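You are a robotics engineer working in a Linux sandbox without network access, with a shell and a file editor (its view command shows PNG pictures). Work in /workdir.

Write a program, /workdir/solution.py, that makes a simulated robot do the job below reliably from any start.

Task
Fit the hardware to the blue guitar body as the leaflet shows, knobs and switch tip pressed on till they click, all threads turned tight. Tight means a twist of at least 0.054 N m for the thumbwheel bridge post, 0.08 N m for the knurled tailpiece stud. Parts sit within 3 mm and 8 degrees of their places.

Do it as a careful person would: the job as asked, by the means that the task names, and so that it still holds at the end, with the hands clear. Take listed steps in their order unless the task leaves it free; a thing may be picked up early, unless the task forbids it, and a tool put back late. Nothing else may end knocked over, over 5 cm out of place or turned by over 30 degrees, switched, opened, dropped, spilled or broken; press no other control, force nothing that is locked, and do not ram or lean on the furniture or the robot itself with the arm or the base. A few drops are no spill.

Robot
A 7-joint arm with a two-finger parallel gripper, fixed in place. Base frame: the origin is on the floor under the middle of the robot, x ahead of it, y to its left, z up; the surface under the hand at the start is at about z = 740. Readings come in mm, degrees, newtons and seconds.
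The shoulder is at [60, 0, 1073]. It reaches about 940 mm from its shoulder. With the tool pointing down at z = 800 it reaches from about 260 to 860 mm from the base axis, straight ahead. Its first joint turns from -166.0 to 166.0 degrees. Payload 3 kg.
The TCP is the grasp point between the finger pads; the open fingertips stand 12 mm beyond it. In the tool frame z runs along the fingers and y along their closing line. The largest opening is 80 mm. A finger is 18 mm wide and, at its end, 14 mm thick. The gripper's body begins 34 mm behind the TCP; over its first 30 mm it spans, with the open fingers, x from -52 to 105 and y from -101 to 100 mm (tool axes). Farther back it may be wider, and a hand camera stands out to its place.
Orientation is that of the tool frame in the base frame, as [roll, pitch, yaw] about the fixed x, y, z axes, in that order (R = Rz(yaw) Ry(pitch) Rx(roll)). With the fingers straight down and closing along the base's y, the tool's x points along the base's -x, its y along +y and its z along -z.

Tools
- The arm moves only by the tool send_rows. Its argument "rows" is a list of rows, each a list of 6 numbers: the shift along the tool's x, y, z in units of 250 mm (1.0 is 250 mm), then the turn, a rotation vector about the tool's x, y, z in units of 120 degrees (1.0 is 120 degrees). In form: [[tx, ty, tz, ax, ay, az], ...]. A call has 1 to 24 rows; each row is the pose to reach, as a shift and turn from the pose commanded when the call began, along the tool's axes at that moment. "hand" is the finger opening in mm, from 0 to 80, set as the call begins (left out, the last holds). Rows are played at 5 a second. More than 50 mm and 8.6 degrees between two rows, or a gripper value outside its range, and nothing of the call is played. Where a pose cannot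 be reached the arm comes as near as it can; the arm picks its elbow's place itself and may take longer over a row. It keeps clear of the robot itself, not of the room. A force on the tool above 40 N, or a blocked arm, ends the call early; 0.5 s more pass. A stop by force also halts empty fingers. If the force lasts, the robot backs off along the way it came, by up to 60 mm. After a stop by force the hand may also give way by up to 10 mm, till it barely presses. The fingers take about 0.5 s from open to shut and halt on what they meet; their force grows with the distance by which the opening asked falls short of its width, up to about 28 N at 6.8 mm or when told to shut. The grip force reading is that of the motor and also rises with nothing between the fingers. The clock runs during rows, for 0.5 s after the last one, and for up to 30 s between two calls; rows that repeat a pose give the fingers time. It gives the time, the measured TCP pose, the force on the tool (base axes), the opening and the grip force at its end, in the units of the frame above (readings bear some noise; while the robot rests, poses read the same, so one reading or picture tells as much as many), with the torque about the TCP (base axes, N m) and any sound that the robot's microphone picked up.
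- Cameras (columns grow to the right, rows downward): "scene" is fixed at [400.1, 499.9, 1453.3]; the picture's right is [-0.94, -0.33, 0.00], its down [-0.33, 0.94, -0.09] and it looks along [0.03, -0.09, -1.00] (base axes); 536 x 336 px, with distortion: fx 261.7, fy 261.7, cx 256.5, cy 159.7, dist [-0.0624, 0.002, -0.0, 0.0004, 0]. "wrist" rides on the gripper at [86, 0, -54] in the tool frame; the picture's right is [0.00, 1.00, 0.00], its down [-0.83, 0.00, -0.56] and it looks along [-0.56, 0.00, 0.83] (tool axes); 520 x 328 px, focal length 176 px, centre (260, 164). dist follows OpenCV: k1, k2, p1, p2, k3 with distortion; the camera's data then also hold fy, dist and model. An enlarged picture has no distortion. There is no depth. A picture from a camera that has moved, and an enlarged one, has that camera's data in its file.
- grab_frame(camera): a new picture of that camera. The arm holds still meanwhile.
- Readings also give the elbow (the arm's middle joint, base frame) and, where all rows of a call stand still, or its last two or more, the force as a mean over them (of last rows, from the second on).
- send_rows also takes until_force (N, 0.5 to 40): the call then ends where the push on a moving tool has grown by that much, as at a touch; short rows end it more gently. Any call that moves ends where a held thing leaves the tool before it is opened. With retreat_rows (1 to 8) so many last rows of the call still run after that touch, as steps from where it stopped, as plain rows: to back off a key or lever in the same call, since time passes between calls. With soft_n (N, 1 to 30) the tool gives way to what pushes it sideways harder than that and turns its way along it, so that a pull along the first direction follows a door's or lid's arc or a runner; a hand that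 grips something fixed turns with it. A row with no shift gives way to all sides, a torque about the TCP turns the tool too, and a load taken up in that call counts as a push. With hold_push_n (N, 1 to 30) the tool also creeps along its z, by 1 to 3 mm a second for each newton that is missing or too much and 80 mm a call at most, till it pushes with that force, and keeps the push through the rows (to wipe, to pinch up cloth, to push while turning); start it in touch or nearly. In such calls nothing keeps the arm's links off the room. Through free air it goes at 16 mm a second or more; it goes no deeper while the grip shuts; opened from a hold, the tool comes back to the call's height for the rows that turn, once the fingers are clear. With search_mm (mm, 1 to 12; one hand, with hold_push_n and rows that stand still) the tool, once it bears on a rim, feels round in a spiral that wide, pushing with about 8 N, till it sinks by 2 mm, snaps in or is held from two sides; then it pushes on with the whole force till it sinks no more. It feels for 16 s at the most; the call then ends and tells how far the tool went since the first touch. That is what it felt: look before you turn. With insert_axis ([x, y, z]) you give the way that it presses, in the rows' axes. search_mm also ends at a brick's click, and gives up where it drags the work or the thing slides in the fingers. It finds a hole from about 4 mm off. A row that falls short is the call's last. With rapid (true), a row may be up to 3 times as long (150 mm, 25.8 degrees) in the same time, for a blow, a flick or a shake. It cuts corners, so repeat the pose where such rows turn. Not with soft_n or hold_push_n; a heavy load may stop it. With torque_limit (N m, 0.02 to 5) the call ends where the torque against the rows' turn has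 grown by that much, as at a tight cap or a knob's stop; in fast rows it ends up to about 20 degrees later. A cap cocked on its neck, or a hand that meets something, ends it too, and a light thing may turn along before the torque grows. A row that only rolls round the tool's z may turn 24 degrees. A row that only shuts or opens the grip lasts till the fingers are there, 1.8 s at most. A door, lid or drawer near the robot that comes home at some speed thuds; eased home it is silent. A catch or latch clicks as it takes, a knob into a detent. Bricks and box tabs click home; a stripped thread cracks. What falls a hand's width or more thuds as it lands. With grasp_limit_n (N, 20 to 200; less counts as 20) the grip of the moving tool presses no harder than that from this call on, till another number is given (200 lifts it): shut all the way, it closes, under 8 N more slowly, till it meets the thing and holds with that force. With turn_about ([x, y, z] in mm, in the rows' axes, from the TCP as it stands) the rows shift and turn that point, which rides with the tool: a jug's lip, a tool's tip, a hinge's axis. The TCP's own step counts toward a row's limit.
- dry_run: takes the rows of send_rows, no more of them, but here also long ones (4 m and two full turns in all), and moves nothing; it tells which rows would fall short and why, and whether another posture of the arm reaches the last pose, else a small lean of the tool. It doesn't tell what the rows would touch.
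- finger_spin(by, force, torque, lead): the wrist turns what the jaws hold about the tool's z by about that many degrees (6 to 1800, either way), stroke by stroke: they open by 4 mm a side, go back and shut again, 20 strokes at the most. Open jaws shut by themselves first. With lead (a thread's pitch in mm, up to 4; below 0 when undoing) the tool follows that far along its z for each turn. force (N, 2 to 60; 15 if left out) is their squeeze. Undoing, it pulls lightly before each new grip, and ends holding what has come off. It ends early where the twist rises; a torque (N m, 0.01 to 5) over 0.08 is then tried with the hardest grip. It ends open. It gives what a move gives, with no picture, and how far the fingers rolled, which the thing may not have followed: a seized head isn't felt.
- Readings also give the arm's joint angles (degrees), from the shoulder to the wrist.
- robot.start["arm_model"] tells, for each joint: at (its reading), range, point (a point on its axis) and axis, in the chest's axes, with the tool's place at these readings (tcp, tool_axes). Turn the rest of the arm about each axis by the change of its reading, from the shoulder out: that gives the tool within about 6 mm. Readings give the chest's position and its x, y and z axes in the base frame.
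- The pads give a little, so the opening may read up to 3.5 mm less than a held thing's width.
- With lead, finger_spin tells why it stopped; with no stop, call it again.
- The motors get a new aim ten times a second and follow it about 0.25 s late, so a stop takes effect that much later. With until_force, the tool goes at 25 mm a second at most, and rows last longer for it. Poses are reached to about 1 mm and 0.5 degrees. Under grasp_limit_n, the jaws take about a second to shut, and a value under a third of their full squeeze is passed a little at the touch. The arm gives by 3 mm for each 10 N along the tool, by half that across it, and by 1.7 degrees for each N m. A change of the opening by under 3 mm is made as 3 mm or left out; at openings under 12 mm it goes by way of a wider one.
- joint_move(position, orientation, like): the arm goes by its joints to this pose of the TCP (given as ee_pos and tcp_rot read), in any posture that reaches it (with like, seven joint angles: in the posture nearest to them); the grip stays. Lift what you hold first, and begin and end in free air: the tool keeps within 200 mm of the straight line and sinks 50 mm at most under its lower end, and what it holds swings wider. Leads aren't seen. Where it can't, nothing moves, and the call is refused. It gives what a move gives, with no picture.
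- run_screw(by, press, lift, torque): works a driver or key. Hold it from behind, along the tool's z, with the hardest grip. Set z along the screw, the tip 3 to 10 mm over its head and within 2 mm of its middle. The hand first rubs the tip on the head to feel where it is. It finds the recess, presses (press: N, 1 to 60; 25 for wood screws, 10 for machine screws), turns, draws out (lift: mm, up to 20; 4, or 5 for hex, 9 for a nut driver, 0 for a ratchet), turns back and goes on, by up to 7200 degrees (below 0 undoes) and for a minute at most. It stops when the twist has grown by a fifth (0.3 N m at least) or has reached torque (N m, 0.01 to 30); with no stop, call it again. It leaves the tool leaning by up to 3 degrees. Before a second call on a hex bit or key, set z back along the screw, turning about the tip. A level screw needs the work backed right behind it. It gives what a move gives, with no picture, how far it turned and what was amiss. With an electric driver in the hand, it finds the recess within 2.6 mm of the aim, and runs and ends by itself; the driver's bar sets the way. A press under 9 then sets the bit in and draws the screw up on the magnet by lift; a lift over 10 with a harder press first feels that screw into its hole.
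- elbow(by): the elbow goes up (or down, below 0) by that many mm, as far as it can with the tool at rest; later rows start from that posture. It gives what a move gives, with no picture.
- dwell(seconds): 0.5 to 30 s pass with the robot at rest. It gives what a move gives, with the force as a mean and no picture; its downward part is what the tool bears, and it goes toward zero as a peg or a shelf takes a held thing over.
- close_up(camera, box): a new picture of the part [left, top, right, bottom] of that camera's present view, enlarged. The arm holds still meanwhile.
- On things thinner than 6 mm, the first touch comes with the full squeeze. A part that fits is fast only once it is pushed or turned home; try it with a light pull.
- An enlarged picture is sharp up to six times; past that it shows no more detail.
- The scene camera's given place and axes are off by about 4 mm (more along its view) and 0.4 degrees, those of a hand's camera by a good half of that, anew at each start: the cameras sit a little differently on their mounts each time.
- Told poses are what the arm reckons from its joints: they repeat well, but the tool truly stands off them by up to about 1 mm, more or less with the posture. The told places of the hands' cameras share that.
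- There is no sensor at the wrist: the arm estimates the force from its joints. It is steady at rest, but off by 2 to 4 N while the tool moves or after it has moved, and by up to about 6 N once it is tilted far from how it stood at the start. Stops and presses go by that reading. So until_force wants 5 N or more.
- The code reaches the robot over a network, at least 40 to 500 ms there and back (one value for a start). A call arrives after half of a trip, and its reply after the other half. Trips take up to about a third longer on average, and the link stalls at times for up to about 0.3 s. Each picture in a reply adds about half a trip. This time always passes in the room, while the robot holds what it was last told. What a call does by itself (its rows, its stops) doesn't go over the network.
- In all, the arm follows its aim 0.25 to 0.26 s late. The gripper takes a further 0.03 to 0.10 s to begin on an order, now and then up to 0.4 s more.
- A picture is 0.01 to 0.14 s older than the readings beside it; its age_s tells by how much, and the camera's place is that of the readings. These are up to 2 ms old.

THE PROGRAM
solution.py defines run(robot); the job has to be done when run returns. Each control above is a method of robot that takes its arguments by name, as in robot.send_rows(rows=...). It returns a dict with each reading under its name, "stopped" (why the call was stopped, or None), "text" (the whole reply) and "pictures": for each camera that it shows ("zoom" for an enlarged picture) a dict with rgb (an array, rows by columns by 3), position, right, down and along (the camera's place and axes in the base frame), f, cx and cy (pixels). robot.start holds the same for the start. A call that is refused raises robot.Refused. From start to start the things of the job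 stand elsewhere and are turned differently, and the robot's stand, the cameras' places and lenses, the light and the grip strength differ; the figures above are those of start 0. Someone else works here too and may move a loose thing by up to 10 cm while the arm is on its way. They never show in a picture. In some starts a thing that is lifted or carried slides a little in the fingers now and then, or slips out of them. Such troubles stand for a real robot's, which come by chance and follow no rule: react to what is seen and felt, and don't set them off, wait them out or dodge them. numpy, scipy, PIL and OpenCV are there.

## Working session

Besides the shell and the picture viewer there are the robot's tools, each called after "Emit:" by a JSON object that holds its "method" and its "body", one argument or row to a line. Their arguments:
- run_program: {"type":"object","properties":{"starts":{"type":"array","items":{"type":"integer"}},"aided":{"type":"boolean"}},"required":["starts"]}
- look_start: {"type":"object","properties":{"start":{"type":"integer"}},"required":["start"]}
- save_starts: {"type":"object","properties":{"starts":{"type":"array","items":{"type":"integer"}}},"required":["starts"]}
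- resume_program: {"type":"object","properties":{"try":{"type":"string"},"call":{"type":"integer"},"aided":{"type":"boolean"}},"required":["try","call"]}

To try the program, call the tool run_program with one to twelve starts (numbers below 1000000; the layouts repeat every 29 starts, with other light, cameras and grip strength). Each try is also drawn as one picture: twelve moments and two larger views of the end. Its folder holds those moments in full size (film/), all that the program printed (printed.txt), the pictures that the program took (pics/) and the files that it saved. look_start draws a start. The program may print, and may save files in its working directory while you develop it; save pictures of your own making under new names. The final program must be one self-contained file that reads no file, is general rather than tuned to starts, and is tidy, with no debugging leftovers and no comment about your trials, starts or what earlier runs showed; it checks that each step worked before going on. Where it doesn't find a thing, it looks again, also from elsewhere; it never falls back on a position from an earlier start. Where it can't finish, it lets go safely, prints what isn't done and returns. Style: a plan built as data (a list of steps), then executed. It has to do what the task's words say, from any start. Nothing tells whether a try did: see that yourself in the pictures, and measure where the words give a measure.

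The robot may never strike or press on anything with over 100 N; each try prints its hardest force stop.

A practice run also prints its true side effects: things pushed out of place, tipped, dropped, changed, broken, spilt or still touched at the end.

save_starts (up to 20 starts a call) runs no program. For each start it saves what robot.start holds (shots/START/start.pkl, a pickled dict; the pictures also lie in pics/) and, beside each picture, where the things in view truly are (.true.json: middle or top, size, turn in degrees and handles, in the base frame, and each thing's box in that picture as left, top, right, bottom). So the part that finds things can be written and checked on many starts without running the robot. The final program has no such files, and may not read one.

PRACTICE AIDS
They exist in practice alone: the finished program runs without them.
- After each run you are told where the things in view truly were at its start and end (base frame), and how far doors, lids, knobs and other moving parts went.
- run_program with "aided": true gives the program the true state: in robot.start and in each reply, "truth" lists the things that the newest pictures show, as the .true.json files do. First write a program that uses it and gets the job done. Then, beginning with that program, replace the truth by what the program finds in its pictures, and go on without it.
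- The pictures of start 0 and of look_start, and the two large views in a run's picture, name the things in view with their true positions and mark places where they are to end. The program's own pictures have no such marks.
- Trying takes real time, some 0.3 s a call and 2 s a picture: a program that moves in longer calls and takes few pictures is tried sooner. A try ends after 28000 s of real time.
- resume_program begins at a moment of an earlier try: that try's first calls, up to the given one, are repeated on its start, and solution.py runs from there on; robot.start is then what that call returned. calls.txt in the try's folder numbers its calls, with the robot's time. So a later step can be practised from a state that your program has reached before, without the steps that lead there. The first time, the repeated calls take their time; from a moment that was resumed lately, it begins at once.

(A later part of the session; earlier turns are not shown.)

```bash
cd /workdir && cat src/70_grasp.py src/80_hands.py
```

```text
# ---------------------------------------------------------------------------
# Choosing a grip, and a place to let go.
# ---------------------------------------------------------------------------

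# From roomy to cramped: the play between each finger and the part, the margin to other things, and the cost.
ROOMINESS = ((7, 6, 0), (7, 4, 0.4), (4.5, 4, 0.9), (4.5, 2, 1.6), (2.5, 2, 2.6), (2.5, 1, 3.8))
APPROACH = 45
PAD_REACH = np.array([6.5, np.inf, 10.8])


def release_opening(width):
    return min(max(width + 6, 12), 80)


def gripped(hold, spin, pitch, roll=0.0):
    """The tool's pose in the frame of a part that it holds."""
    return shift(*hold.at) @ upright(spin, pitch) @ turn(X, roll) @ shift(z=-hold.depth)


@dataclass(eq=False)
class Station:
    """Where a held part is to be let go, with the arm's posture there."""

    place: np.ndarray
    joints: np.ndarray
    cost: float


@dataclass(eq=False)
class Grasp:
    """Where the fingers close on a part, and where they put it down if this grip does not suit its seat."""

    tool: np.ndarray
    held: Thing
    width: float
    opening: float
    away: np.ndarray
    grounded: bool
    cost: float
    joints: np.ndarray = None
    parking: Station = None


class Planner:
    """Plans round everything on the bench but the given things. With whim, it also tries second-best ways."""

    def __init__(self, arm, bench, without=(), whim=0.0):
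        self.arm, self.bench, self.relief = arm, bench, bench.relief(without)
        self.whim, self.chance = whim, np.random.default_rng(int(arm.reading["t"]))

    def candidates(self, kind, place, to_seat):
        """Grips on a part with what they are for (a tilt to put it down at, or None for its seat), cheapest first."""
        found = []
        for hold in kind.holds:
            angles = np.array(list(itertools.product(hold.spins, np.arange(-180, 180, 7.5), (0, 10, -10, 20, -20, 30, -30))))
            spin, pitch, roll = angles.T
            axes = place[:3, :3] @ Rotation.from_euler("xyz", np.c_[180 + roll, -pitch, spin], degrees=True).as_matrix()
            side, down = np.degrees(np.arcsin(np.clip(-axes[:, 2, 1:], -1, 1))).T
            side, lean = np.abs(side), 90 - down
            cost = hold.cost + np.abs(roll) / 8 + lean / 45 + side / 15 + self.whim * self.chance.random(len(angles))
            purposes = [(None, 0.06 * np.abs(pitch) + 0.5 * (pitch != 0), (-16 < pitch) & (pitch < 53) & to_seat)]
            for tilt in {sign * rest for rest in kind.rests for sign in (1, -1)} - {-180}:
                over = (pitch - tilt + 180) % 360 - 180
                effort = 4 + abs(tilt) / 18 + np.abs(over) / 90 + np.maximum(over - 45, -over - 30).clip(0) / 12
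                purposes.append((tilt, effort, (-46 < over) & (over < 76) & ((spin % 180 == 0) | kind.round | (tilt == 0))))
            for tilt, effort, allowed in purposes:
                found += [(cost[k] + effort[k], hold, tuple(angles[k]), tilt)
                          for k in np.flatnonzero(allowed & (lean < 76) & (side < 35))]
        return sorted(found, key=lambda candidate: candidate[0])

    def grasp(self, part, seats=()):
        """The best grip on a part, or None. Without seats, the part is only to be put out of the way."""
        kind, place = KINDS[part.name], part.place
        if kind.round:
            place = pose(place[:3, 3]) @ turn(Z, heading(place[:3, 2])) @ turn(Y, tilt_of(place))
        ground = self.relief.gap(apply(place, kind.shape.at))
        ground = ground if abs(ground) < 2.5 else 0.0

        @functools.cache
        def closing(hold, angles):
            return self.closing(Thing(kind.shape, place, kind.name), hold, *angles, ground)

        @functools.cache
        def posture(grasp):
            return self.posture(grasp.tool, grasp.away)

        @functools.cache
        def ending(hold, spin, pitch, lift, tilt):
            held = Thing(kind.shape, inverse(gripped(hold, spin, pitch) @ shift(lift[0], 0, lift[1])), kind.name)
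            if tilt is None:
                return self.seating(held, hold.width, seats)
            return self.parking(held, hold.width, tilt, part.centre, on_guitar=bool(len(seats)))

        best, lowest = None, np.inf
        for cost, hold, angles, tilt in self.candidates(kind, place, bool(len(seats))):
            if cost > lowest:
                break
            grasp = closing(hold, angles)
            if grasp is None or cost + grasp.cost > lowest:
                continue
            joints = posture(grasp)
            if joints is None:
                continue
            lift = tuple(np.round((0, hold.depth) - apply(grasp.held.place, hold.at)[::2]))
            station = ending(hold, 0 if kind.round else angles[0], angles[1], lift, tilt)
            total = cost + grasp.cost + self.effort(joints) + (station.cost if station else np.inf)
            if total < lowest:
                best, lowest = grasp, total
                best.joints, best.parking = joints, None if tilt is None else station
        return best

    def closing(self, part, hold, spin, pitch, roll, ground):
        """The grasp for one way of gripping a part, drawn back as far as its surroundings ask, or None."""
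        tool = part.place @ gripped(hold, spin, pitch, roll)
        up = unit(tool[2, :3] * (1, 0, 1))
        away = tool[:3, :3] @ up
        path = np.array([pose(distance * away) @ tool for distance in (0, 8, 20, APPROACH)])
        contact = hold.depth * Z
        most = min((PAD_REACH + np.sign(up) * contact)[::2] / np.maximum(np.abs(up[::2]), 1e-6))
        hand = (self.relief.gap(apply_each(path, HAND_POINTS), 5).min() - ground) / away[2]
        if hand + most < 3:
            return None
        options = []
        for play, margin, cost in ROOMINESS:
            opening = min(max(hold.width + 2 * play, 12), 80)
            gap = min(self.relief.gap(apply_each(path, finger_points(opening)), margin).min(),
                      self.relief.gap(apply(tool, finger_points(hold.width))))
            need = max((1.2 + ground - gap) / away[2], 3 - hand, 0)
            lift = min(need, most)
            cost += 0.3 * need + 2 * (need - lift) + max(12 - hand - lift, 0) / 6
            if need < most + 2.2:
                options.append((cost, opening, lift, need - lift))
        for cost, opening, lift, short in sorted(options):
            held = Thing(part.shape, inverse(gripped(hold, spin, pitch) @ pose(lift * up)), part.name)
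            points = apply(inverse(tool) @ part.place, part.shape.at) - lift * up
            if not in_fingers_way(apply(held.place, part.shape.at), opening, hold.width) and not any(
                    in_fingers_way(points - distance * up, opening, opening - 2) for distance in (0, 5, 10, 20)):
                return Grasp(pose(lift * away) @ tool, held, hold.width, opening, away, short > 0.8, cost)
        return None

    def posture(self, tool, away=Z):
        """A posture for a tool pose from which the arm can also draw back, or None."""
        joints = self.arm.posture(tool, self.relief)
        usable = joints is not None and self.arm.kinematics.solve(pose(APPROACH * away) @ tool, joints) is not None
        return joints if usable else None

    def effort(self, joints):
        kinematics = self.arm.kinematics
        room = np.minimum(joints - kinematics.low, kinematics.high - joints).min()
        return abs(joints[6] - self.arm.joints[6]) / 600 + max(15 - room, 0) / 20

    def stations(self, held, width, places, costs, margin, slack):
        """Those of the places, the cheap ones first, at which the hand has room to let go of a part."""
        order = np.argsort(costs + self.whim * self.chance.random(len(costs)))
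        for chunk in np.array_split(order, len(order) // 300 + 1):
            tools = places[chunk] @ inverse(held.place)
            hand = self.relief.gap(apply_each(tools, HAND_POINTS), 5)
            chunk, tools, hand = (values[hand > 4 - slack] for values in (chunk, tools, hand))
            tips = self.relief.gap(apply_each(tools, finger_points(release_opening(width))), margin)
            short = np.maximum(0.5 - tips, 4 - hand).clip(0)
            totals = costs[chunk] + short / 2 + (12 - hand).clip(0) / 6
            for k in np.argsort(totals)[:40]:
                joints = self.posture(tools[k]) if short[k] <= slack else None
                if joints is not None:
                    yield Station(places[chunk[k]], joints, totals[k])

    def seating(self, held, width, seats, wrist=None):
        """The best way round for a held part on its seat, or None; wrist is a wish for the last joint's angle."""
        stations = self.stations(held, width, np.array(seats), np.zeros(len(seats)), 1, 2.5)
        if wrist is None:
            return next(stations, None)
        return min(stations, key=lambda station: station.cost + abs(station.joints[6] - wrist) / 150, default=None)

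    @functools.lru_cache(maxsize=1)
    def spots(self, radius):
        """Free, level spots for a part: on the mat and on the bare top of the guitar, and how crowded each is."""
        bench, relief = self.bench, self.relief
        half = bench.mat.shape.corners.max(0)
        spots = apply(bench.mat.place, lattice((half[0] - 45, half[1] - 45, 0), 10.0))
        spots[:, 2] = relief.under(spots)
        x, y, z = apply(inverse(bench.guitar), spots).T
        bare = (np.abs(z) < 0.5) & ((np.abs(y) > 55 + radius) | (x < -115 - radius))
        rim = relief.under(spots[:, None] + level(circle(radius + 3, sides=12), 0)).min(1)
        free = np.maximum(relief.under(spots, radius + 8) - spots[:, 2], spots[:, 2] - rim) < 0.5
        spots = spots[free & (bare | (spots[:, 2] < TABLE + 10))]
        return spots, (relief.under(spots, radius + 35) - spots[:, 2]).clip(0, 15) / 15

    def parking(self, held, width, tilt, near, on_guitar=True):
        """A place to put a held part down at a tilt, from which it can be taken up in a better grip, or None."""
        shape = held.shape
        lying = turn(Y, tilt) @ turn(Z, -heading(held.place[1, :3]) - 90) @ pose(-shape.centre)
        lying = shift(z=-apply(lying, shape.corners)[:, 2].min()) @ lying
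        spots, crowding = self.spots(int(shape.radius))
        raised = spots[:, 2] > TABLE + 20
        costs = (crowding + np.linalg.norm(spots - near, axis=1) / 600
                 + (np.abs(np.linalg.norm(spots[:, :2], axis=1) - 580) - 120).clip(0) / 100)
        chosen = [*np.flatnonzero(~raised)[np.argsort(costs[~raised])[:600:4]], *np.flatnonzero(raised & on_guitar)]
        attitudes = np.array([turn(Z, yaw) @ lying for yaw in range(0, 360, 15)])
        places = np.array([pose(spot) for spot in spots[chosen]])[:, None] @ attitudes
        for station in self.stations(held, width, places.reshape(-1, 4, 4), costs[chosen].repeat(len(attitudes)), 4, 2):
            axis = station.place[:3, 2] if tilt % 180 else station.place[:3, :3] @ held.place[0, :3]
            again = pose(apply(station.place, shape.centre)) @ upright(heading(axis), -30 if tilt else 0) @ shift(z=-6)
            if self.relief.gap(apply(again, HAND_POINTS), 8) > 4 and self.posture(again) is not None:
                return station
        return None


# ---------------------------------------------------------------------------
# Taking parts up and putting them down.
# ---------------------------------------------------------------------------

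class Hands:
    def __init__(self, robot):
        self.arm, self.bench = Arm(robot), Bench()
        self.eyes = Eyes(self.arm, self.bench)
        self.held_width, self.whim = 0.0, 0.0
        self.tried, self.last_seen = collections.Counter(), {}

    def planner(self, *without):
        return Planner(self.arm, self.bench, without, self.whim)

    def find(self, kind, near):
        """Picks out a loose part of a kind, and measures how it lies. One that stands at the given point comes first."""
        bench = self.bench
        for _ in range(4):
            if bench.missing(kind) > 0 and (kind.name in self.last_seen or not self.loose(kind)):
                self.eyes.seek(kind, self.last_seen.pop(kind.name, None))
            if not self.loose(kind):
                break
            part = min(self.loose(kind), key=lambda part: (
                np.linalg.norm((part.centre - near)[:2]) > 10, self.tried[part] // 3, tilt_of(part.place)))
            self.tried[part] += 1
            if self.eyes.inspect(part):
                return part
            self.lose(part)
        raise Trouble(f"no {kind.name} can be found")

    def loose(self, kind):
        return [part for part in self.bench.loose if part.name == kind.name]

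    def lose(self, part):
        print(f"The {part.name} is not where it was.")
        self.bench.loose = [other for other in self.bench.loose if other is not part]
        self.last_seen[part.name] = part.centre

    def lying_on(self, part):
        """A loose part that would be lifted along with this one, or None."""
        points = apply(part.place, part.shape.at)
        for other in self.neighbours(part, 0):
            if (Relief([other], TABLE).under(points) > points[:, 2] + 3).mean() > 0.02 and other.centre[2] > part.centre[2]:
                return other
        return None

    def neighbours(self, part, apart):
        """The loose parts that may come within a distance of this one, the nearest first."""
        def distance(other):
            return np.linalg.norm(other.centre - part.centre) - other.shape.radius - part.shape.radius
        return sorted((other for other in self.bench.loose if other is not part and distance(other) < apart), key=distance)

    def make_room(self, part, seats):
        """Puts one of a part's neighbours elsewhere: one that lies on it, or one that is in the hand's way."""
        over, near = self.lying_on(part), self.neighbours(part, 100)
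        for other in [over] if over else sorted(near, key=lambda other: self.planner(part, other).grasp(part, seats) is None):
            if not self.eyes.inspect(other):
                return self.lose(other)
            grasp = None if self.lying_on(other) else self.planner(other).grasp(other)
            if grasp:
                self.pick(other, grasp)
                return self.park(grasp.parking)
        raise Trouble(f"there is no way to grip the {part.name}")

    def pick(self, part, grasp):
        arm, planned = self.arm, part.place
        note("pick", part.name, round(tilt_of(part.place)), "w", grasp.width, grasp.opening, "cost", round(grasp.cost, 1), "tool", grasp.tool[2, :3].round(2), "held", grasp.held.place[:3, 2].round(2), grasp.held.place[:3, 3].round(1), "park", grasp.parking and round(tilt_of(grasp.parking.place)))
        arm.travel(pose(APPROACH * grasp.away) @ grasp.tool, grasp.joints, self.bench.airspace())
        arm.grip(grasp.opening)
        if not self.eyes.glance(part):
            raise Trouble(f"the {part.name} does not show under the fingers")
        tool = part.place @ inverse(planned) @ grasp.tool
        arm.slide(pose(32 * grasp.away) @ tool, 15)
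        for force in (6, 8):
            if not arm.feel(pose(-2 * grasp.grounded * grasp.away) @ tool, 2.5, force) or arm.off(tool) < 2.5:
                break
        else:
            raise Trouble(f"the fingers met something on their way to the {part.name}")
        offset = (inverse(arm.tool) @ tool)[:3, 3] * (1, 0, 1)
        self.close_on(part, pose(offset) @ grasp.held.place, grasp.width)
        if arm.feel(shift(z=30) @ arm.tool, 4, 14):
            self.release()
            raise Trouble(f"the {part.name} is stuck")

    def close_on(self, part, place, width):
        """Shuts the fingers on a part that is at a place in the tool's frame."""
        self.arm.grip(0)
        if not max(width - 4, 1) < self.arm.width < width + 2.5:
            raise Trouble(f"the fingers did not get a proper hold of the {part.name}")
        self.bench.loose.remove(part)
        self.arm.held, self.held_width = Thing(part.shape, place, part.name), width

    def park(self, station):
        """Puts the held part down."""
        arm = self.arm
        arm.travel(shift(z=25) @ station.place @ inverse(arm.held.place), station.joints, self.bench.airspace())
        self.eyes.check_grip()
        tool = station.place @ inverse(arm.held.place)
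        arm.slide(shift(z=8) @ tool, 10)
        arm.feel(shift(z=-5) @ tool, 1.5)
        self.release()

    def let_go(self):
        """Opens the fingers, and gives the part that they held."""
        part, self.arm.held = self.arm.load, None
        self.bench.loose.append(part)
        self.arm.grip(release_opening(self.held_width))
        return part

    def release(self):
        part = self.let_go()
        self.rise()
        return part

    def rise(self, height=40):
        return self.arm.feel(shift(z=height) @ self.arm.tool, 5, 12)

    def come_clear(self):
        """Gets the hand empty and up, from wherever a step was broken off."""
        arm = self.arm
        if not arm.held:
            arm.grip(arm.width + 6)
        stuck = arm.tool[2, 3] < TABLE + 130 and self.rise()
        if arm.held and not stuck:
            rests = sorted(KINDS[arm.held.name].rests, key=lambda tilt: abs(tilt - tilt_of(arm.load.place)))
            planner = self.planner()
            for tilt in (sign * rest for rest in rests for sign in (1, -1)):
                station = planner.parking(arm.held, self.held_width, tilt, arm.tool[:3, 3])
                if station:
                    return self.park(station)
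            arm.feel(shift(z=TABLE - arm.tool[2, 3]) @ arm.tool, 3)
        if arm.held:
            self.release()
```

```bash
cd /workdir && cat src/85_fitting.py src/90_plan.py dev/devrun.py dev/see.py
```

```text
# ---------------------------------------------------------------------------
# Fitting parts to the guitar.
# ---------------------------------------------------------------------------

@dataclass
class Thread:
    """A part's thread, and how the fingers turn it. Heights are the TCP's over the guitar's top."""

    pitch: float
    tight: float
    running: Hold
    lowest: float
    knurl: float
    knurl_height: float


@dataclass(eq=False)
class Step:
    """A part's way to its seat. The heights are those of its underside as it meets the seat and when it is home."""

    part: str
    seat: tuple
    method: str
    meets: float
    home: float
    thread: Thread = None
    around: str = None


STROKE, STROKE_START = 280, -190


class Fitter(Hands):
    def __init__(self, robot):
        super().__init__(robot)
        self.done = {}

    def carry_out(self, step):
        """Fits one part, and checks that it sits as it should."""
        self.arm.clicked = False
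        part = self.fetch(step)
        part = getattr(self, step.method)(step, part)
        if not self.verify(step, part):
            raise Trouble(f"the {step.part} does not sit as it should")

    def seats(self, step, height):
        """The part's places at a height over its seat, for all the ways round in which it fits (guitar's frame)."""
        place = shift(*step.seat, height)
        for part in self.bench.fitted:
            if part.name == step.around:
                inner = inverse(self.bench.guitar) @ part.place
                place = shift(*inner[:2, 3], height) @ turn(Z, heading(inner[:3, 0]))
        return np.array([place @ turn(Z, yaw) for yaw in KINDS[step.part].yaws])

    def loose_seats(self, step):
        """The places at which the grip that brought a part has to be able to let go of it (base frame)."""
        return self.bench.guitar @ self.seats(step, step.meets - 3.5 if step.thread else step.home)

    def error(self, step, part):
        """How far a part is beside its seat, over it, and turned from it."""
        place, seats = inverse(self.bench.guitar) @ part.place, self.seats(step, step.home)
        angle = tilt_of(place) if KINDS[step.part].round else min(
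            np.linalg.norm(rotation_vector(inverse(seat) @ place)) for seat in seats)
        return np.linalg.norm(place[:2, 3] - step.seat), place[2, 3] - step.home, angle

    def sits(self, step, part):
        beside, over, angle = self.error(step, part)
        return beside < 2.5 and abs(over) < 2.2 and angle < 6

    def verify(self, step, part):
        """Looks at a part on its seat, from a second side if need be, and counts it as fitted if it sits well."""
        place = inverse(self.bench.guitar) @ part.place
        seat = max(self.seats(step, step.home), key=lambda seat: seat[:3, 0] @ place[:3, 0])
        for turned in (0, 90):
            part.place = self.bench.guitar @ seat
            if self.eyes.confirm(part, turned) and self.sits(step, part):
                self.bench.loose.remove(part)
                self.bench.fitted.append(part)
                self.done[step] = part
                return True
        return False

    def fetch(self, step):
        """Takes a part in a grip that suits its seat. Gives it instead if it already stands on that seat."""
        kind = KINDS[step.part]
        for _ in range(8):
            part, seats = self.find(kind, apply(self.bench.guitar, (*step.seat, 0))), self.loose_seats(step)
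            beside, _, angle = self.error(step, part)
            if beside < 2.5 and angle < 10 and step.method in ("screw", "press") or self.sits(step, part):
                return part
            grasp = None if self.lying_on(part) else self.planner(part).grasp(part, seats)
            if grasp is None:
                self.make_room(part, seats)
                continue
            self.pick(part, grasp)
            if grasp.parking is None:
                return None
            self.park(grasp.parking)
        raise Trouble(f"the {step.part} could not be got into a good grip")

    def over(self, seat, height):
        """The tool pose that has the held part at a height over a seat."""
        return self.bench.guitar @ shift(z=height - seat[2, 3]) @ seat @ inverse(self.arm.held.place)

    @property
    def height(self):
        return (inverse(self.bench.guitar) @ self.arm.load.place)[2, 3]

    def present(self, step):
        """Holds the part over its seat, measures the two, and gives the seat turned as the part will sit."""
        arm, bench = self.arm, self.bench
        station = self.planner().seating(arm.held, self.held_width, self.loose_seats(step), STROKE_START if step.thread else None)
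        if station is None:
            raise Trouble(f"the hand has no room at the seat of the {step.part}")
        seat, relief, views = inverse(bench.guitar) @ station.place, bench.airspace(), []
        reach = np.ptp(arm.held.shape.corners, axis=0)[:2] / 2 + 28
        marks, high = apply(bench.guitar, box((*step.seat, 8), *reach, 8)), self.over(seat, max(40, step.meets + 25))
        for offset in ((0, 60, 0), (0, 60, 30), (60, 0, 10), (-60, 0, 10), (0, 0, 60)):
            aside = pose(apply(turn(Z, heading(high[:3, 1])), np.multiply(offset, (1, -1, 1)))) @ high
            joints = arm.kinematics.solve(aside, station.joints)
            if joints is not None and arm.clear(relief, joints, 5):
                arm.travel(aside, joints, relief)
                views.append(arm.picture(marks))
                arm.slide(high, 20)
                break
        else:
            arm.travel(high, station.joints, relief)
        arm.slide(self.over(seat, step.meets + 14), 15)
        self.eyes.check_grip()
        self.eyes.register([*views, arm.picture(marks)], seat[:3, 3])
        return seat

    def lower(self, seat, meets, depth, forces=(6, 9)):
        """Lowers the held part onto a seat till it bears."""
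        self.arm.slide(self.over(seat, meets + 4), 6)
        for force in forces:
            if not self.arm.feel(self.over(seat, depth - 2), 1.5, force) or self.height < depth + 1.5:
                break
        note("lowered", (inverse(self.bench.guitar @ seat) @ self.arm.load.place)[:2, 3].round(1), round(self.height, 1))

    def feel_round(self):
        """Lets the held part search for its hole."""
        down = [float(value) for value in -self.arm.tool[2, :3]]
        self.arm.call("send_rows", rows=[[0.0] * 6] * 4, hold_push_n=9, search_mm=3.5, insert_axis=down)
        note("searched", round(self.height, 1))

    def lay(self, step, part):
        """Lays a part into or over its seat."""
        if part:
            return part
        for attempt in range(3):
            seat = self.present(step)
            self.lower(seat, step.meets, step.home)
            if attempt and self.height > step.home + 4:
                self.feel_round()
            if self.height < step.home + 4:
                return self.release()
            self.rise(30)
        raise Trouble(f"the {step.part} does not go onto its seat")

    def hook(self, step, part):
        """Sets a part down behind its studs, takes it up just a little, and slides it onto them."""
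        if part:
            return part
        arm = self.arm
        for lift in (2.5, 2.0, 3.1):
            seat = self.present(step)
            behind = shift(-20, 0, -seat[2, 3]) @ seat
            arm.slide(self.over(behind, step.meets + 10), 10)
            self.lower(behind, 2, 0)
            part = self.let_go()
            x, y, _ = (inverse(self.bench.guitar) @ part.place)[:3, 3]
            self.close_on(part, inverse(arm.tool) @ self.bench.guitar @ shift(x, y), self.held_width)
            arm.slide(self.over(behind, lift), 3)
            target = self.over(shift(0.5) @ seat, lift)
            for force in (6, 8):
                if not arm.feel(target, 1.5, force) or arm.off(target) < 2:
                    return self.release()
            note("hook short", arm.off(target))
            arm.slide(self.over(behind, lift), 4)
            self.rise(30)
        raise Trouble(f"the {step.part} does not slide onto its studs")

    def press(self, step, part):
        """Puts a part on its shaft and presses it on till it clicks."""
        arm = self.arm
        for _ in range(3 * (part is None)):
            seat = self.present(step)
            self.lower(seat, step.meets, step.home, (6, 11))
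            if self.height > step.meets - 3:
                self.feel_round()
            if self.height < step.meets - 3:
                if not arm.clicked:
                    arm.feel(shift(z=step.home - self.height - 9) @ arm.tool, 1, 22)
                note("pressed", round(self.height, 1), arm.clicked)
                part = self.release()
                break
            self.rise(30)
        if part is None:
            raise Trouble(f"the {step.part} does not go onto its shaft")
        if not arm.clicked:
            self.press_from_above(step, part)
        return part

    def press_from_above(self, step, part):
        arm, top = self.arm, part.shape.corners[:, 2].max() + 12
        self.come_over(step, step.meets + top + 5, 0)
        for force in (24, 32):
            if not arm.clicked:
                arm.feel(shift(z=self.bench.guitar[2, 3] + step.home + top - 14 - arm.tool[2, 3]) @ arm.tool, 1.2, force)
                note("top pressed", round(arm.tool[2, 3] - self.bench.guitar[2, 3] - top, 1), arm.clicked)
                self.rise(8)
        self.rise()

    def come_over(self, step, height, opening, yaws=range(0, 360, 15), wrist=None):
        """Brings the empty, upright tool to a height over a seat, and gives its pose in the guitar's frame."""
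        arm, relief, options = self.arm, self.bench.airspace(), []
        for yaw in yaws:
            tool = shift(*step.seat, height) @ upright(yaw)
            joints = arm.posture(self.bench.guitar @ tool, relief)
            if joints is not None:
                options.append((abs(joints[6] - (arm.joints[6] if wrist is None else wrist)), tool, joints))
        if not options:
            raise Unreachable(f"the arm cannot get over the {step.part}")
        _, tool, joints = min(options, key=lambda option: option[0])
        arm.travel(self.bench.guitar @ tool, joints, relief)
        arm.grip(opening)
        return tool

    def take_standing(self, step, part):
        """Grips a threaded part from above where it stands in its bushing."""
        arm, hold, bench = self.arm, step.thread.running, self.bench
        bottom = np.clip(self.error(step, part)[1] + step.home, step.home, step.meets)
        height = max(bottom + hold.at[2] + hold.depth, step.thread.lowest)
        tool = self.come_over(step, height + 30, hold.width + 14, wrist=STROKE_START)
        if arm.feel(bench.guitar @ shift(z=-30) @ tool, 2.5, 7):
            raise Trouble(f"the fingers met something on their way to the {step.part}")
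        self.close_on(part, inverse(arm.tool) @ bench.guitar @ shift(*step.seat, bottom), hold.width)

    def screw(self, step, part):
        """Starts a threaded part in its bushing, runs it down and turns it tight."""
        for attempt in range(4):
            if part is None:
                self.lower(self.present(step), step.meets, step.meets - 4.5, (6, 7))
                if attempt:
                    self.feel_round()
                if angle_between(self.arm.tool[:3, 2], -Z) > 4 or abs(self.arm.joints[6] - STROKE_START) > 25:
                    part = self.release()
            if part:
                self.take_standing(step, part)
            if self.thread_takes():
                break
            part = None
            self.rise(30)
        else:
            raise Trouble(f"the thread of the {step.part} does not take")
        part, self.arm.held = self.arm.load, None
        self.bench.loose.append(part)
        strokes = (self.error(step, part)[1] + 0.7) / (step.thread.pitch * STROKE / 360)
        for _ in range(4):
            self.run_down(step, int(strokes) + 1)
            if self.tighten(step):
                return part
            part.place, strokes = self.bench.guitar @ shift(*step.seat, step.home), 1
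            self.take_standing(step, part)
            self.arm.held = None
            self.bench.loose.append(part)
            self.arm.roll(STROKE, 0)
        raise Trouble(f"the {step.part} does not come tight")

    def thread_takes(self):
        """Turns the held part under a light push, and tries it with a light pull."""
        arm = self.arm
        arm.call("send_rows", rows=[[0.0] * 6] * 6, hold_push_n=4.5)
        arm.roll(STROKE, 0)
        before = arm.tool[2, 3]
        arm.call("send_rows", rows=[[0.0, 0.0, -step / 250, 0.0, 0.0, 0.0] for step in (2.0, 4.0)])
        rise = arm.tool[2, 3] - before
        note("pull", round(rise, 1), arm.reading["contact_force"])
        arm.call("send_rows", rows=[[0.0, 0.0, 3.0 / 250, 0.0, 0.0, 0.0]])
        return rise < 1.3

    def run_down(self, step, strokes):
        """Spins a started part down, from the end of a stroke."""
        arm, thread = self.arm, step.thread
        opening = max(thread.running.width + 8, 12)
        for _ in range(strokes):
            room = arm.tool[2, 3] - self.bench.guitar[2, 3] - thread.lowest
            arm.roll(-STROKE, opening, np.clip(room, 0, thread.pitch * STROKE / 360))
            arm.roll(STROKE, 0)
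            note("stroke", apply(inverse(self.bench.guitar), arm.tool[:3, 3]).round(1), arm.reading["contact_force"], arm.width)
        arm.grip(opening)
        self.rise(25)

    def tighten(self, step):
        """Turns a part by its knurl till the fingers slip, and tells whether the twist has reached its measure."""
        arm, thread = self.arm, step.thread
        opening = thread.knurl + 6
        tool = self.come_over(step, thread.knurl_height + 25, opening, (0, 180), -45)
        arm.feel(self.bench.guitar @ shift(z=-25) @ tool @ turn(Z, -20), 2.5, 7)
        for _ in range(2):
            arm.roll(40, 0)
            if abs(arm.width - thread.knurl) > 3:
                raise Trouble(f"the fingers missed the {step.part}")
            arm.roll(-40, opening)
        arm.roll(10, opening)
        stopped = arm.call("finger_spin", by=20, force=60, torque=1.15 * thread.tight, lead=thread.pitch)["stopped"]
        note("twist", stopped, arm.reading.get("fingers rolled"))
        arm.slide(self.bench.guitar @ shift(z=-25) @ tool @ turn(Z, -20), 5, hand=opening)
        arm.roll(40, 0)
        arm.grip(opening)
        self.rise(30)
        return "twist" in str(stopped)


# ---------------------------------------------------------------------------
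# The plan, in the leaflet's order.
# ---------------------------------------------------------------------------

STUD_THREAD = Thread(pitch=1.25, tight=0.08, running=STUD_HOLDS[0], lowest=15.5, knurl=14.8, knurl_height=15.5)
POST_THREAD = Thread(pitch=0.8, tight=0.054, running=POST_HOLDS[0], lowest=20.5, knurl=16.7, knurl_height=13.8)

PLAN = [
    Step("black humbucker", BRIDGE_CAVITY, "lay", meets=0, home=-18),
    Step("cream humbucker", NECK_CAVITY, "lay", meets=0, home=-18),
    Step("ring", BRIDGE_CAVITY, "lay", meets=9.5, home=0, around="black humbucker"),
    Step("ring", NECK_CAVITY, "lay", meets=9.5, home=0, around="cream humbucker"),
    *[Step("stud", seat, "screw", meets=0, home=-8.7, thread=STUD_THREAD) for seat in STUD_BUSHINGS],
    *[Step("post", seat, "screw", meets=0, home=-7, thread=POST_THREAD) for seat in POST_BUSHINGS],
    Step("bridge", (-48.5, 0), "lay", meets=17, home=5),
    Step("tailpiece", (-95.5, 0), "hook", meets=15, home=1.6),
    *[Step("gold knob", seat, "press", meets=12, home=1.7) for seat in VOLUME_SHAFTS],
    *[Step("black knob", seat, "press", meets=12, home=1.7) for seat in TONE_SHAFTS],
    Step("washer", SWITCH, "lay", meets=18, home=0),
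    Step("tip", SWITCH, "press", meets=18, home=9.5),
]
ATTEMPTS = 7


def recover(fitter, trouble, attempt):
    """Frees the hand after a mishap and, if mishaps go on, looks at everything afresh."""
    for _ in range(3):
        print(f"Trouble: {trouble}.")
        if isinstance(trouble, Dropped):
            fitter.lose(trouble.part)
        try:
            fitter.come_clear()
            if attempt in (2, 4):
                fitter.eyes.start_afresh()
            return
        except Trouble as further:
            trouble = further


def achieve(fitter, step):
    for attempt in range(ATTEMPTS):
        fitter.whim = 0.7 * attempt
        try:
            fitter.carry_out(step)
            return True
        except Trouble as trouble:
            recover(fitter, trouble, attempt)
    return False


def run(robot):
    fitter = Fitter(robot)
    try:
        fitter.eyes.get_bearings()
        fitter.eyes.survey()
        all(achieve(fitter, step) for step in PLAN)
        fitter.rise(80)
    except Trouble as trouble:
        print(f"Trouble: {trouble}.")
    undone = [step.part for step in PLAN if step not in fitter.done]
    print(f"Not done: {', '.join(undone)}." if undone else "All the hardware is fitted.")


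# ---- dev only ----
import pickle, time, traceback
_S={}
def _fmt(a):
    if isinstance(a,(tuple,list)): return '('+' '.join(map(_fmt,a))+')'
    if isinstance(a,np.ndarray): return '['+' '.join('%g'%v for v in a.ravel())+']'
    return '%g'%a if isinstance(a,(float,np.floating)) else str(a)
def note(*a):
    s=_S.get('spy')
    if s: s.f.write('#%d p%d t%.0f '%(s.n,len(s.pics),s.last['t'])+' '.join(map(_fmt,a))+'\n'); s.f.flush()
_print=print
def print(*a): note('PRINT',*a); _print(*a)
class Spy:
    def __init__(s,robot):
        s._r=robot; s.start=robot.start; s.Refused=robot.Refused; s.pics=[]; s.last=robot.start; s.n=0; s.f=open('notes.txt','w'); s.c=open('mycalls.txt','w'); s.states=[]; s.cpu=time.process_time()
    def __getattr__(s,k):
        f=getattr(s._r,k)
        def g(**a):
            cpu=time.process_time()-s.cpu
            r=f(**a); s.n+=1; s.cpu=time.process_time()
            if 'ee_pos' in r: s.last=r
            q=s.last; b={x:(len(y) if x=='rows' else y) for x,y in a.items() if x not in('position','orientation','like','box','camera')}
            s.c.write(f"#{s.n} t{q['t']:.1f} cpu{cpu:.1f} {k} {b} {q['ee_pos']} {q['tcp_rot']} F{q['contact_force']} w{q['width']} q{[round(v) for v in q['joint angles']]} {r.get('heard') or ''} {(r.get('stopped') or '')[:110]}\n"); s.c.flush()
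            if r.get('heard'): note('heard',r['heard'])
            for p in r.get('pictures',{}).values():
                q=dict(p); q['jpg']=cv2.imencode('.jpg',q.pop('rgb')[...,::-1],[1,97])[1]
                s.pics.append((s.n,q,{k:s.last[k] for k in('ee_pos','tcp_rot','width','joint angles')},_state()))
            return r
        return g
def _state():
    F=_S.get('F')
    if not F or F.bench.mat is None: return None
    b=F.bench; th=lambda L:[(t.name,t.place.copy()) for t in L]
    return dict(mat=(b.mat.place,np.ptp(b.mat.shape.corners,axis=0)[:2]),guitar=b.guitar,others=[(t.name,t.place.copy(),BOARDS.index(t.shape) if t.name=='board' else -1) for t in b.others],loose=th(b.loose),fitted=th(b.fitted),held=F.arm.held and (F.arm.held.name,F.arm.held.place),corr=F.arm.correction,done=[PLAN.index(k) for k in F.done])
_init,_carry,_run=Fitter.__init__,Fitter.carry_out,run
def _init2(self,robot): _init(self,robot); _S['F']=self
def _carry2(self,step):
    note('STEP',PLAN.index(step),step.part); _S['spy'].states.append((_S['spy'].n,PLAN.index(step),_state()))
    try: _carry(self,step)
    except Trouble as e: note('at',' < '.join(f'{f.name}' for f in traceback.extract_tb(e.__traceback__)[::-1][:5])); raise
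Fitter.__init__,Fitter.carry_out=_init2,_carry2
def run(robot):
    s=_S['spy']=Spy(robot)
    try: _run(s)
    except Exception: note('CRASH',traceback.format_exc()); _print(traceback.format_exc()[-500:])
    finally:
        note('END cpu',round(time.process_time())); pickle.dump(dict(pics=s.pics,states=s.states,start={a:b for a,b in s.start.items() if a!='pictures'}),open('log.pkl','wb'))
# see.py RUN k k ...   (k+ : draw with the state of the next picture; k- raw)
exec(open('/workdir/dev/lib.py').read())
ims=[]
for a in sys.argv[1:]:
    if '_' in a: D=tryof(a); name=a; continue
    k=int(a.rstrip('+-')); v=viewof(D,k); S=D['pics'][min(k-1+a.count('+'),len(D['pics'])-1)][3]; im=v.rgb.copy()
    if S and not a.endswith('-'):
        b=benchof(S); sc=v.screens; T=b.things()[1:]
        for t in T:
            c,px,n,s=v.outline(t.shape,t.place,[u for u in T if u is not t and u.shape is not GUITAR_BODY])
            for p in px: cv2.circle(im,tuple(int(x) for x in np.round(p)),0,(255,0,0),-1)
        if len(sc)>2:
            v.screens=sc[:1]
            for p in v.outline(sc[2].shape,sc[2].place)[1]: cv2.circle(im,tuple(int(x) for x in np.round(p)),0,(0,255,0),-1)
    cv2.putText(im,f'{name[-8:]} {a}',(5,18),0,.55,(255,255,0),2); ims.append(im)
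save('/tmp/o.png',tile(ims,3))
```

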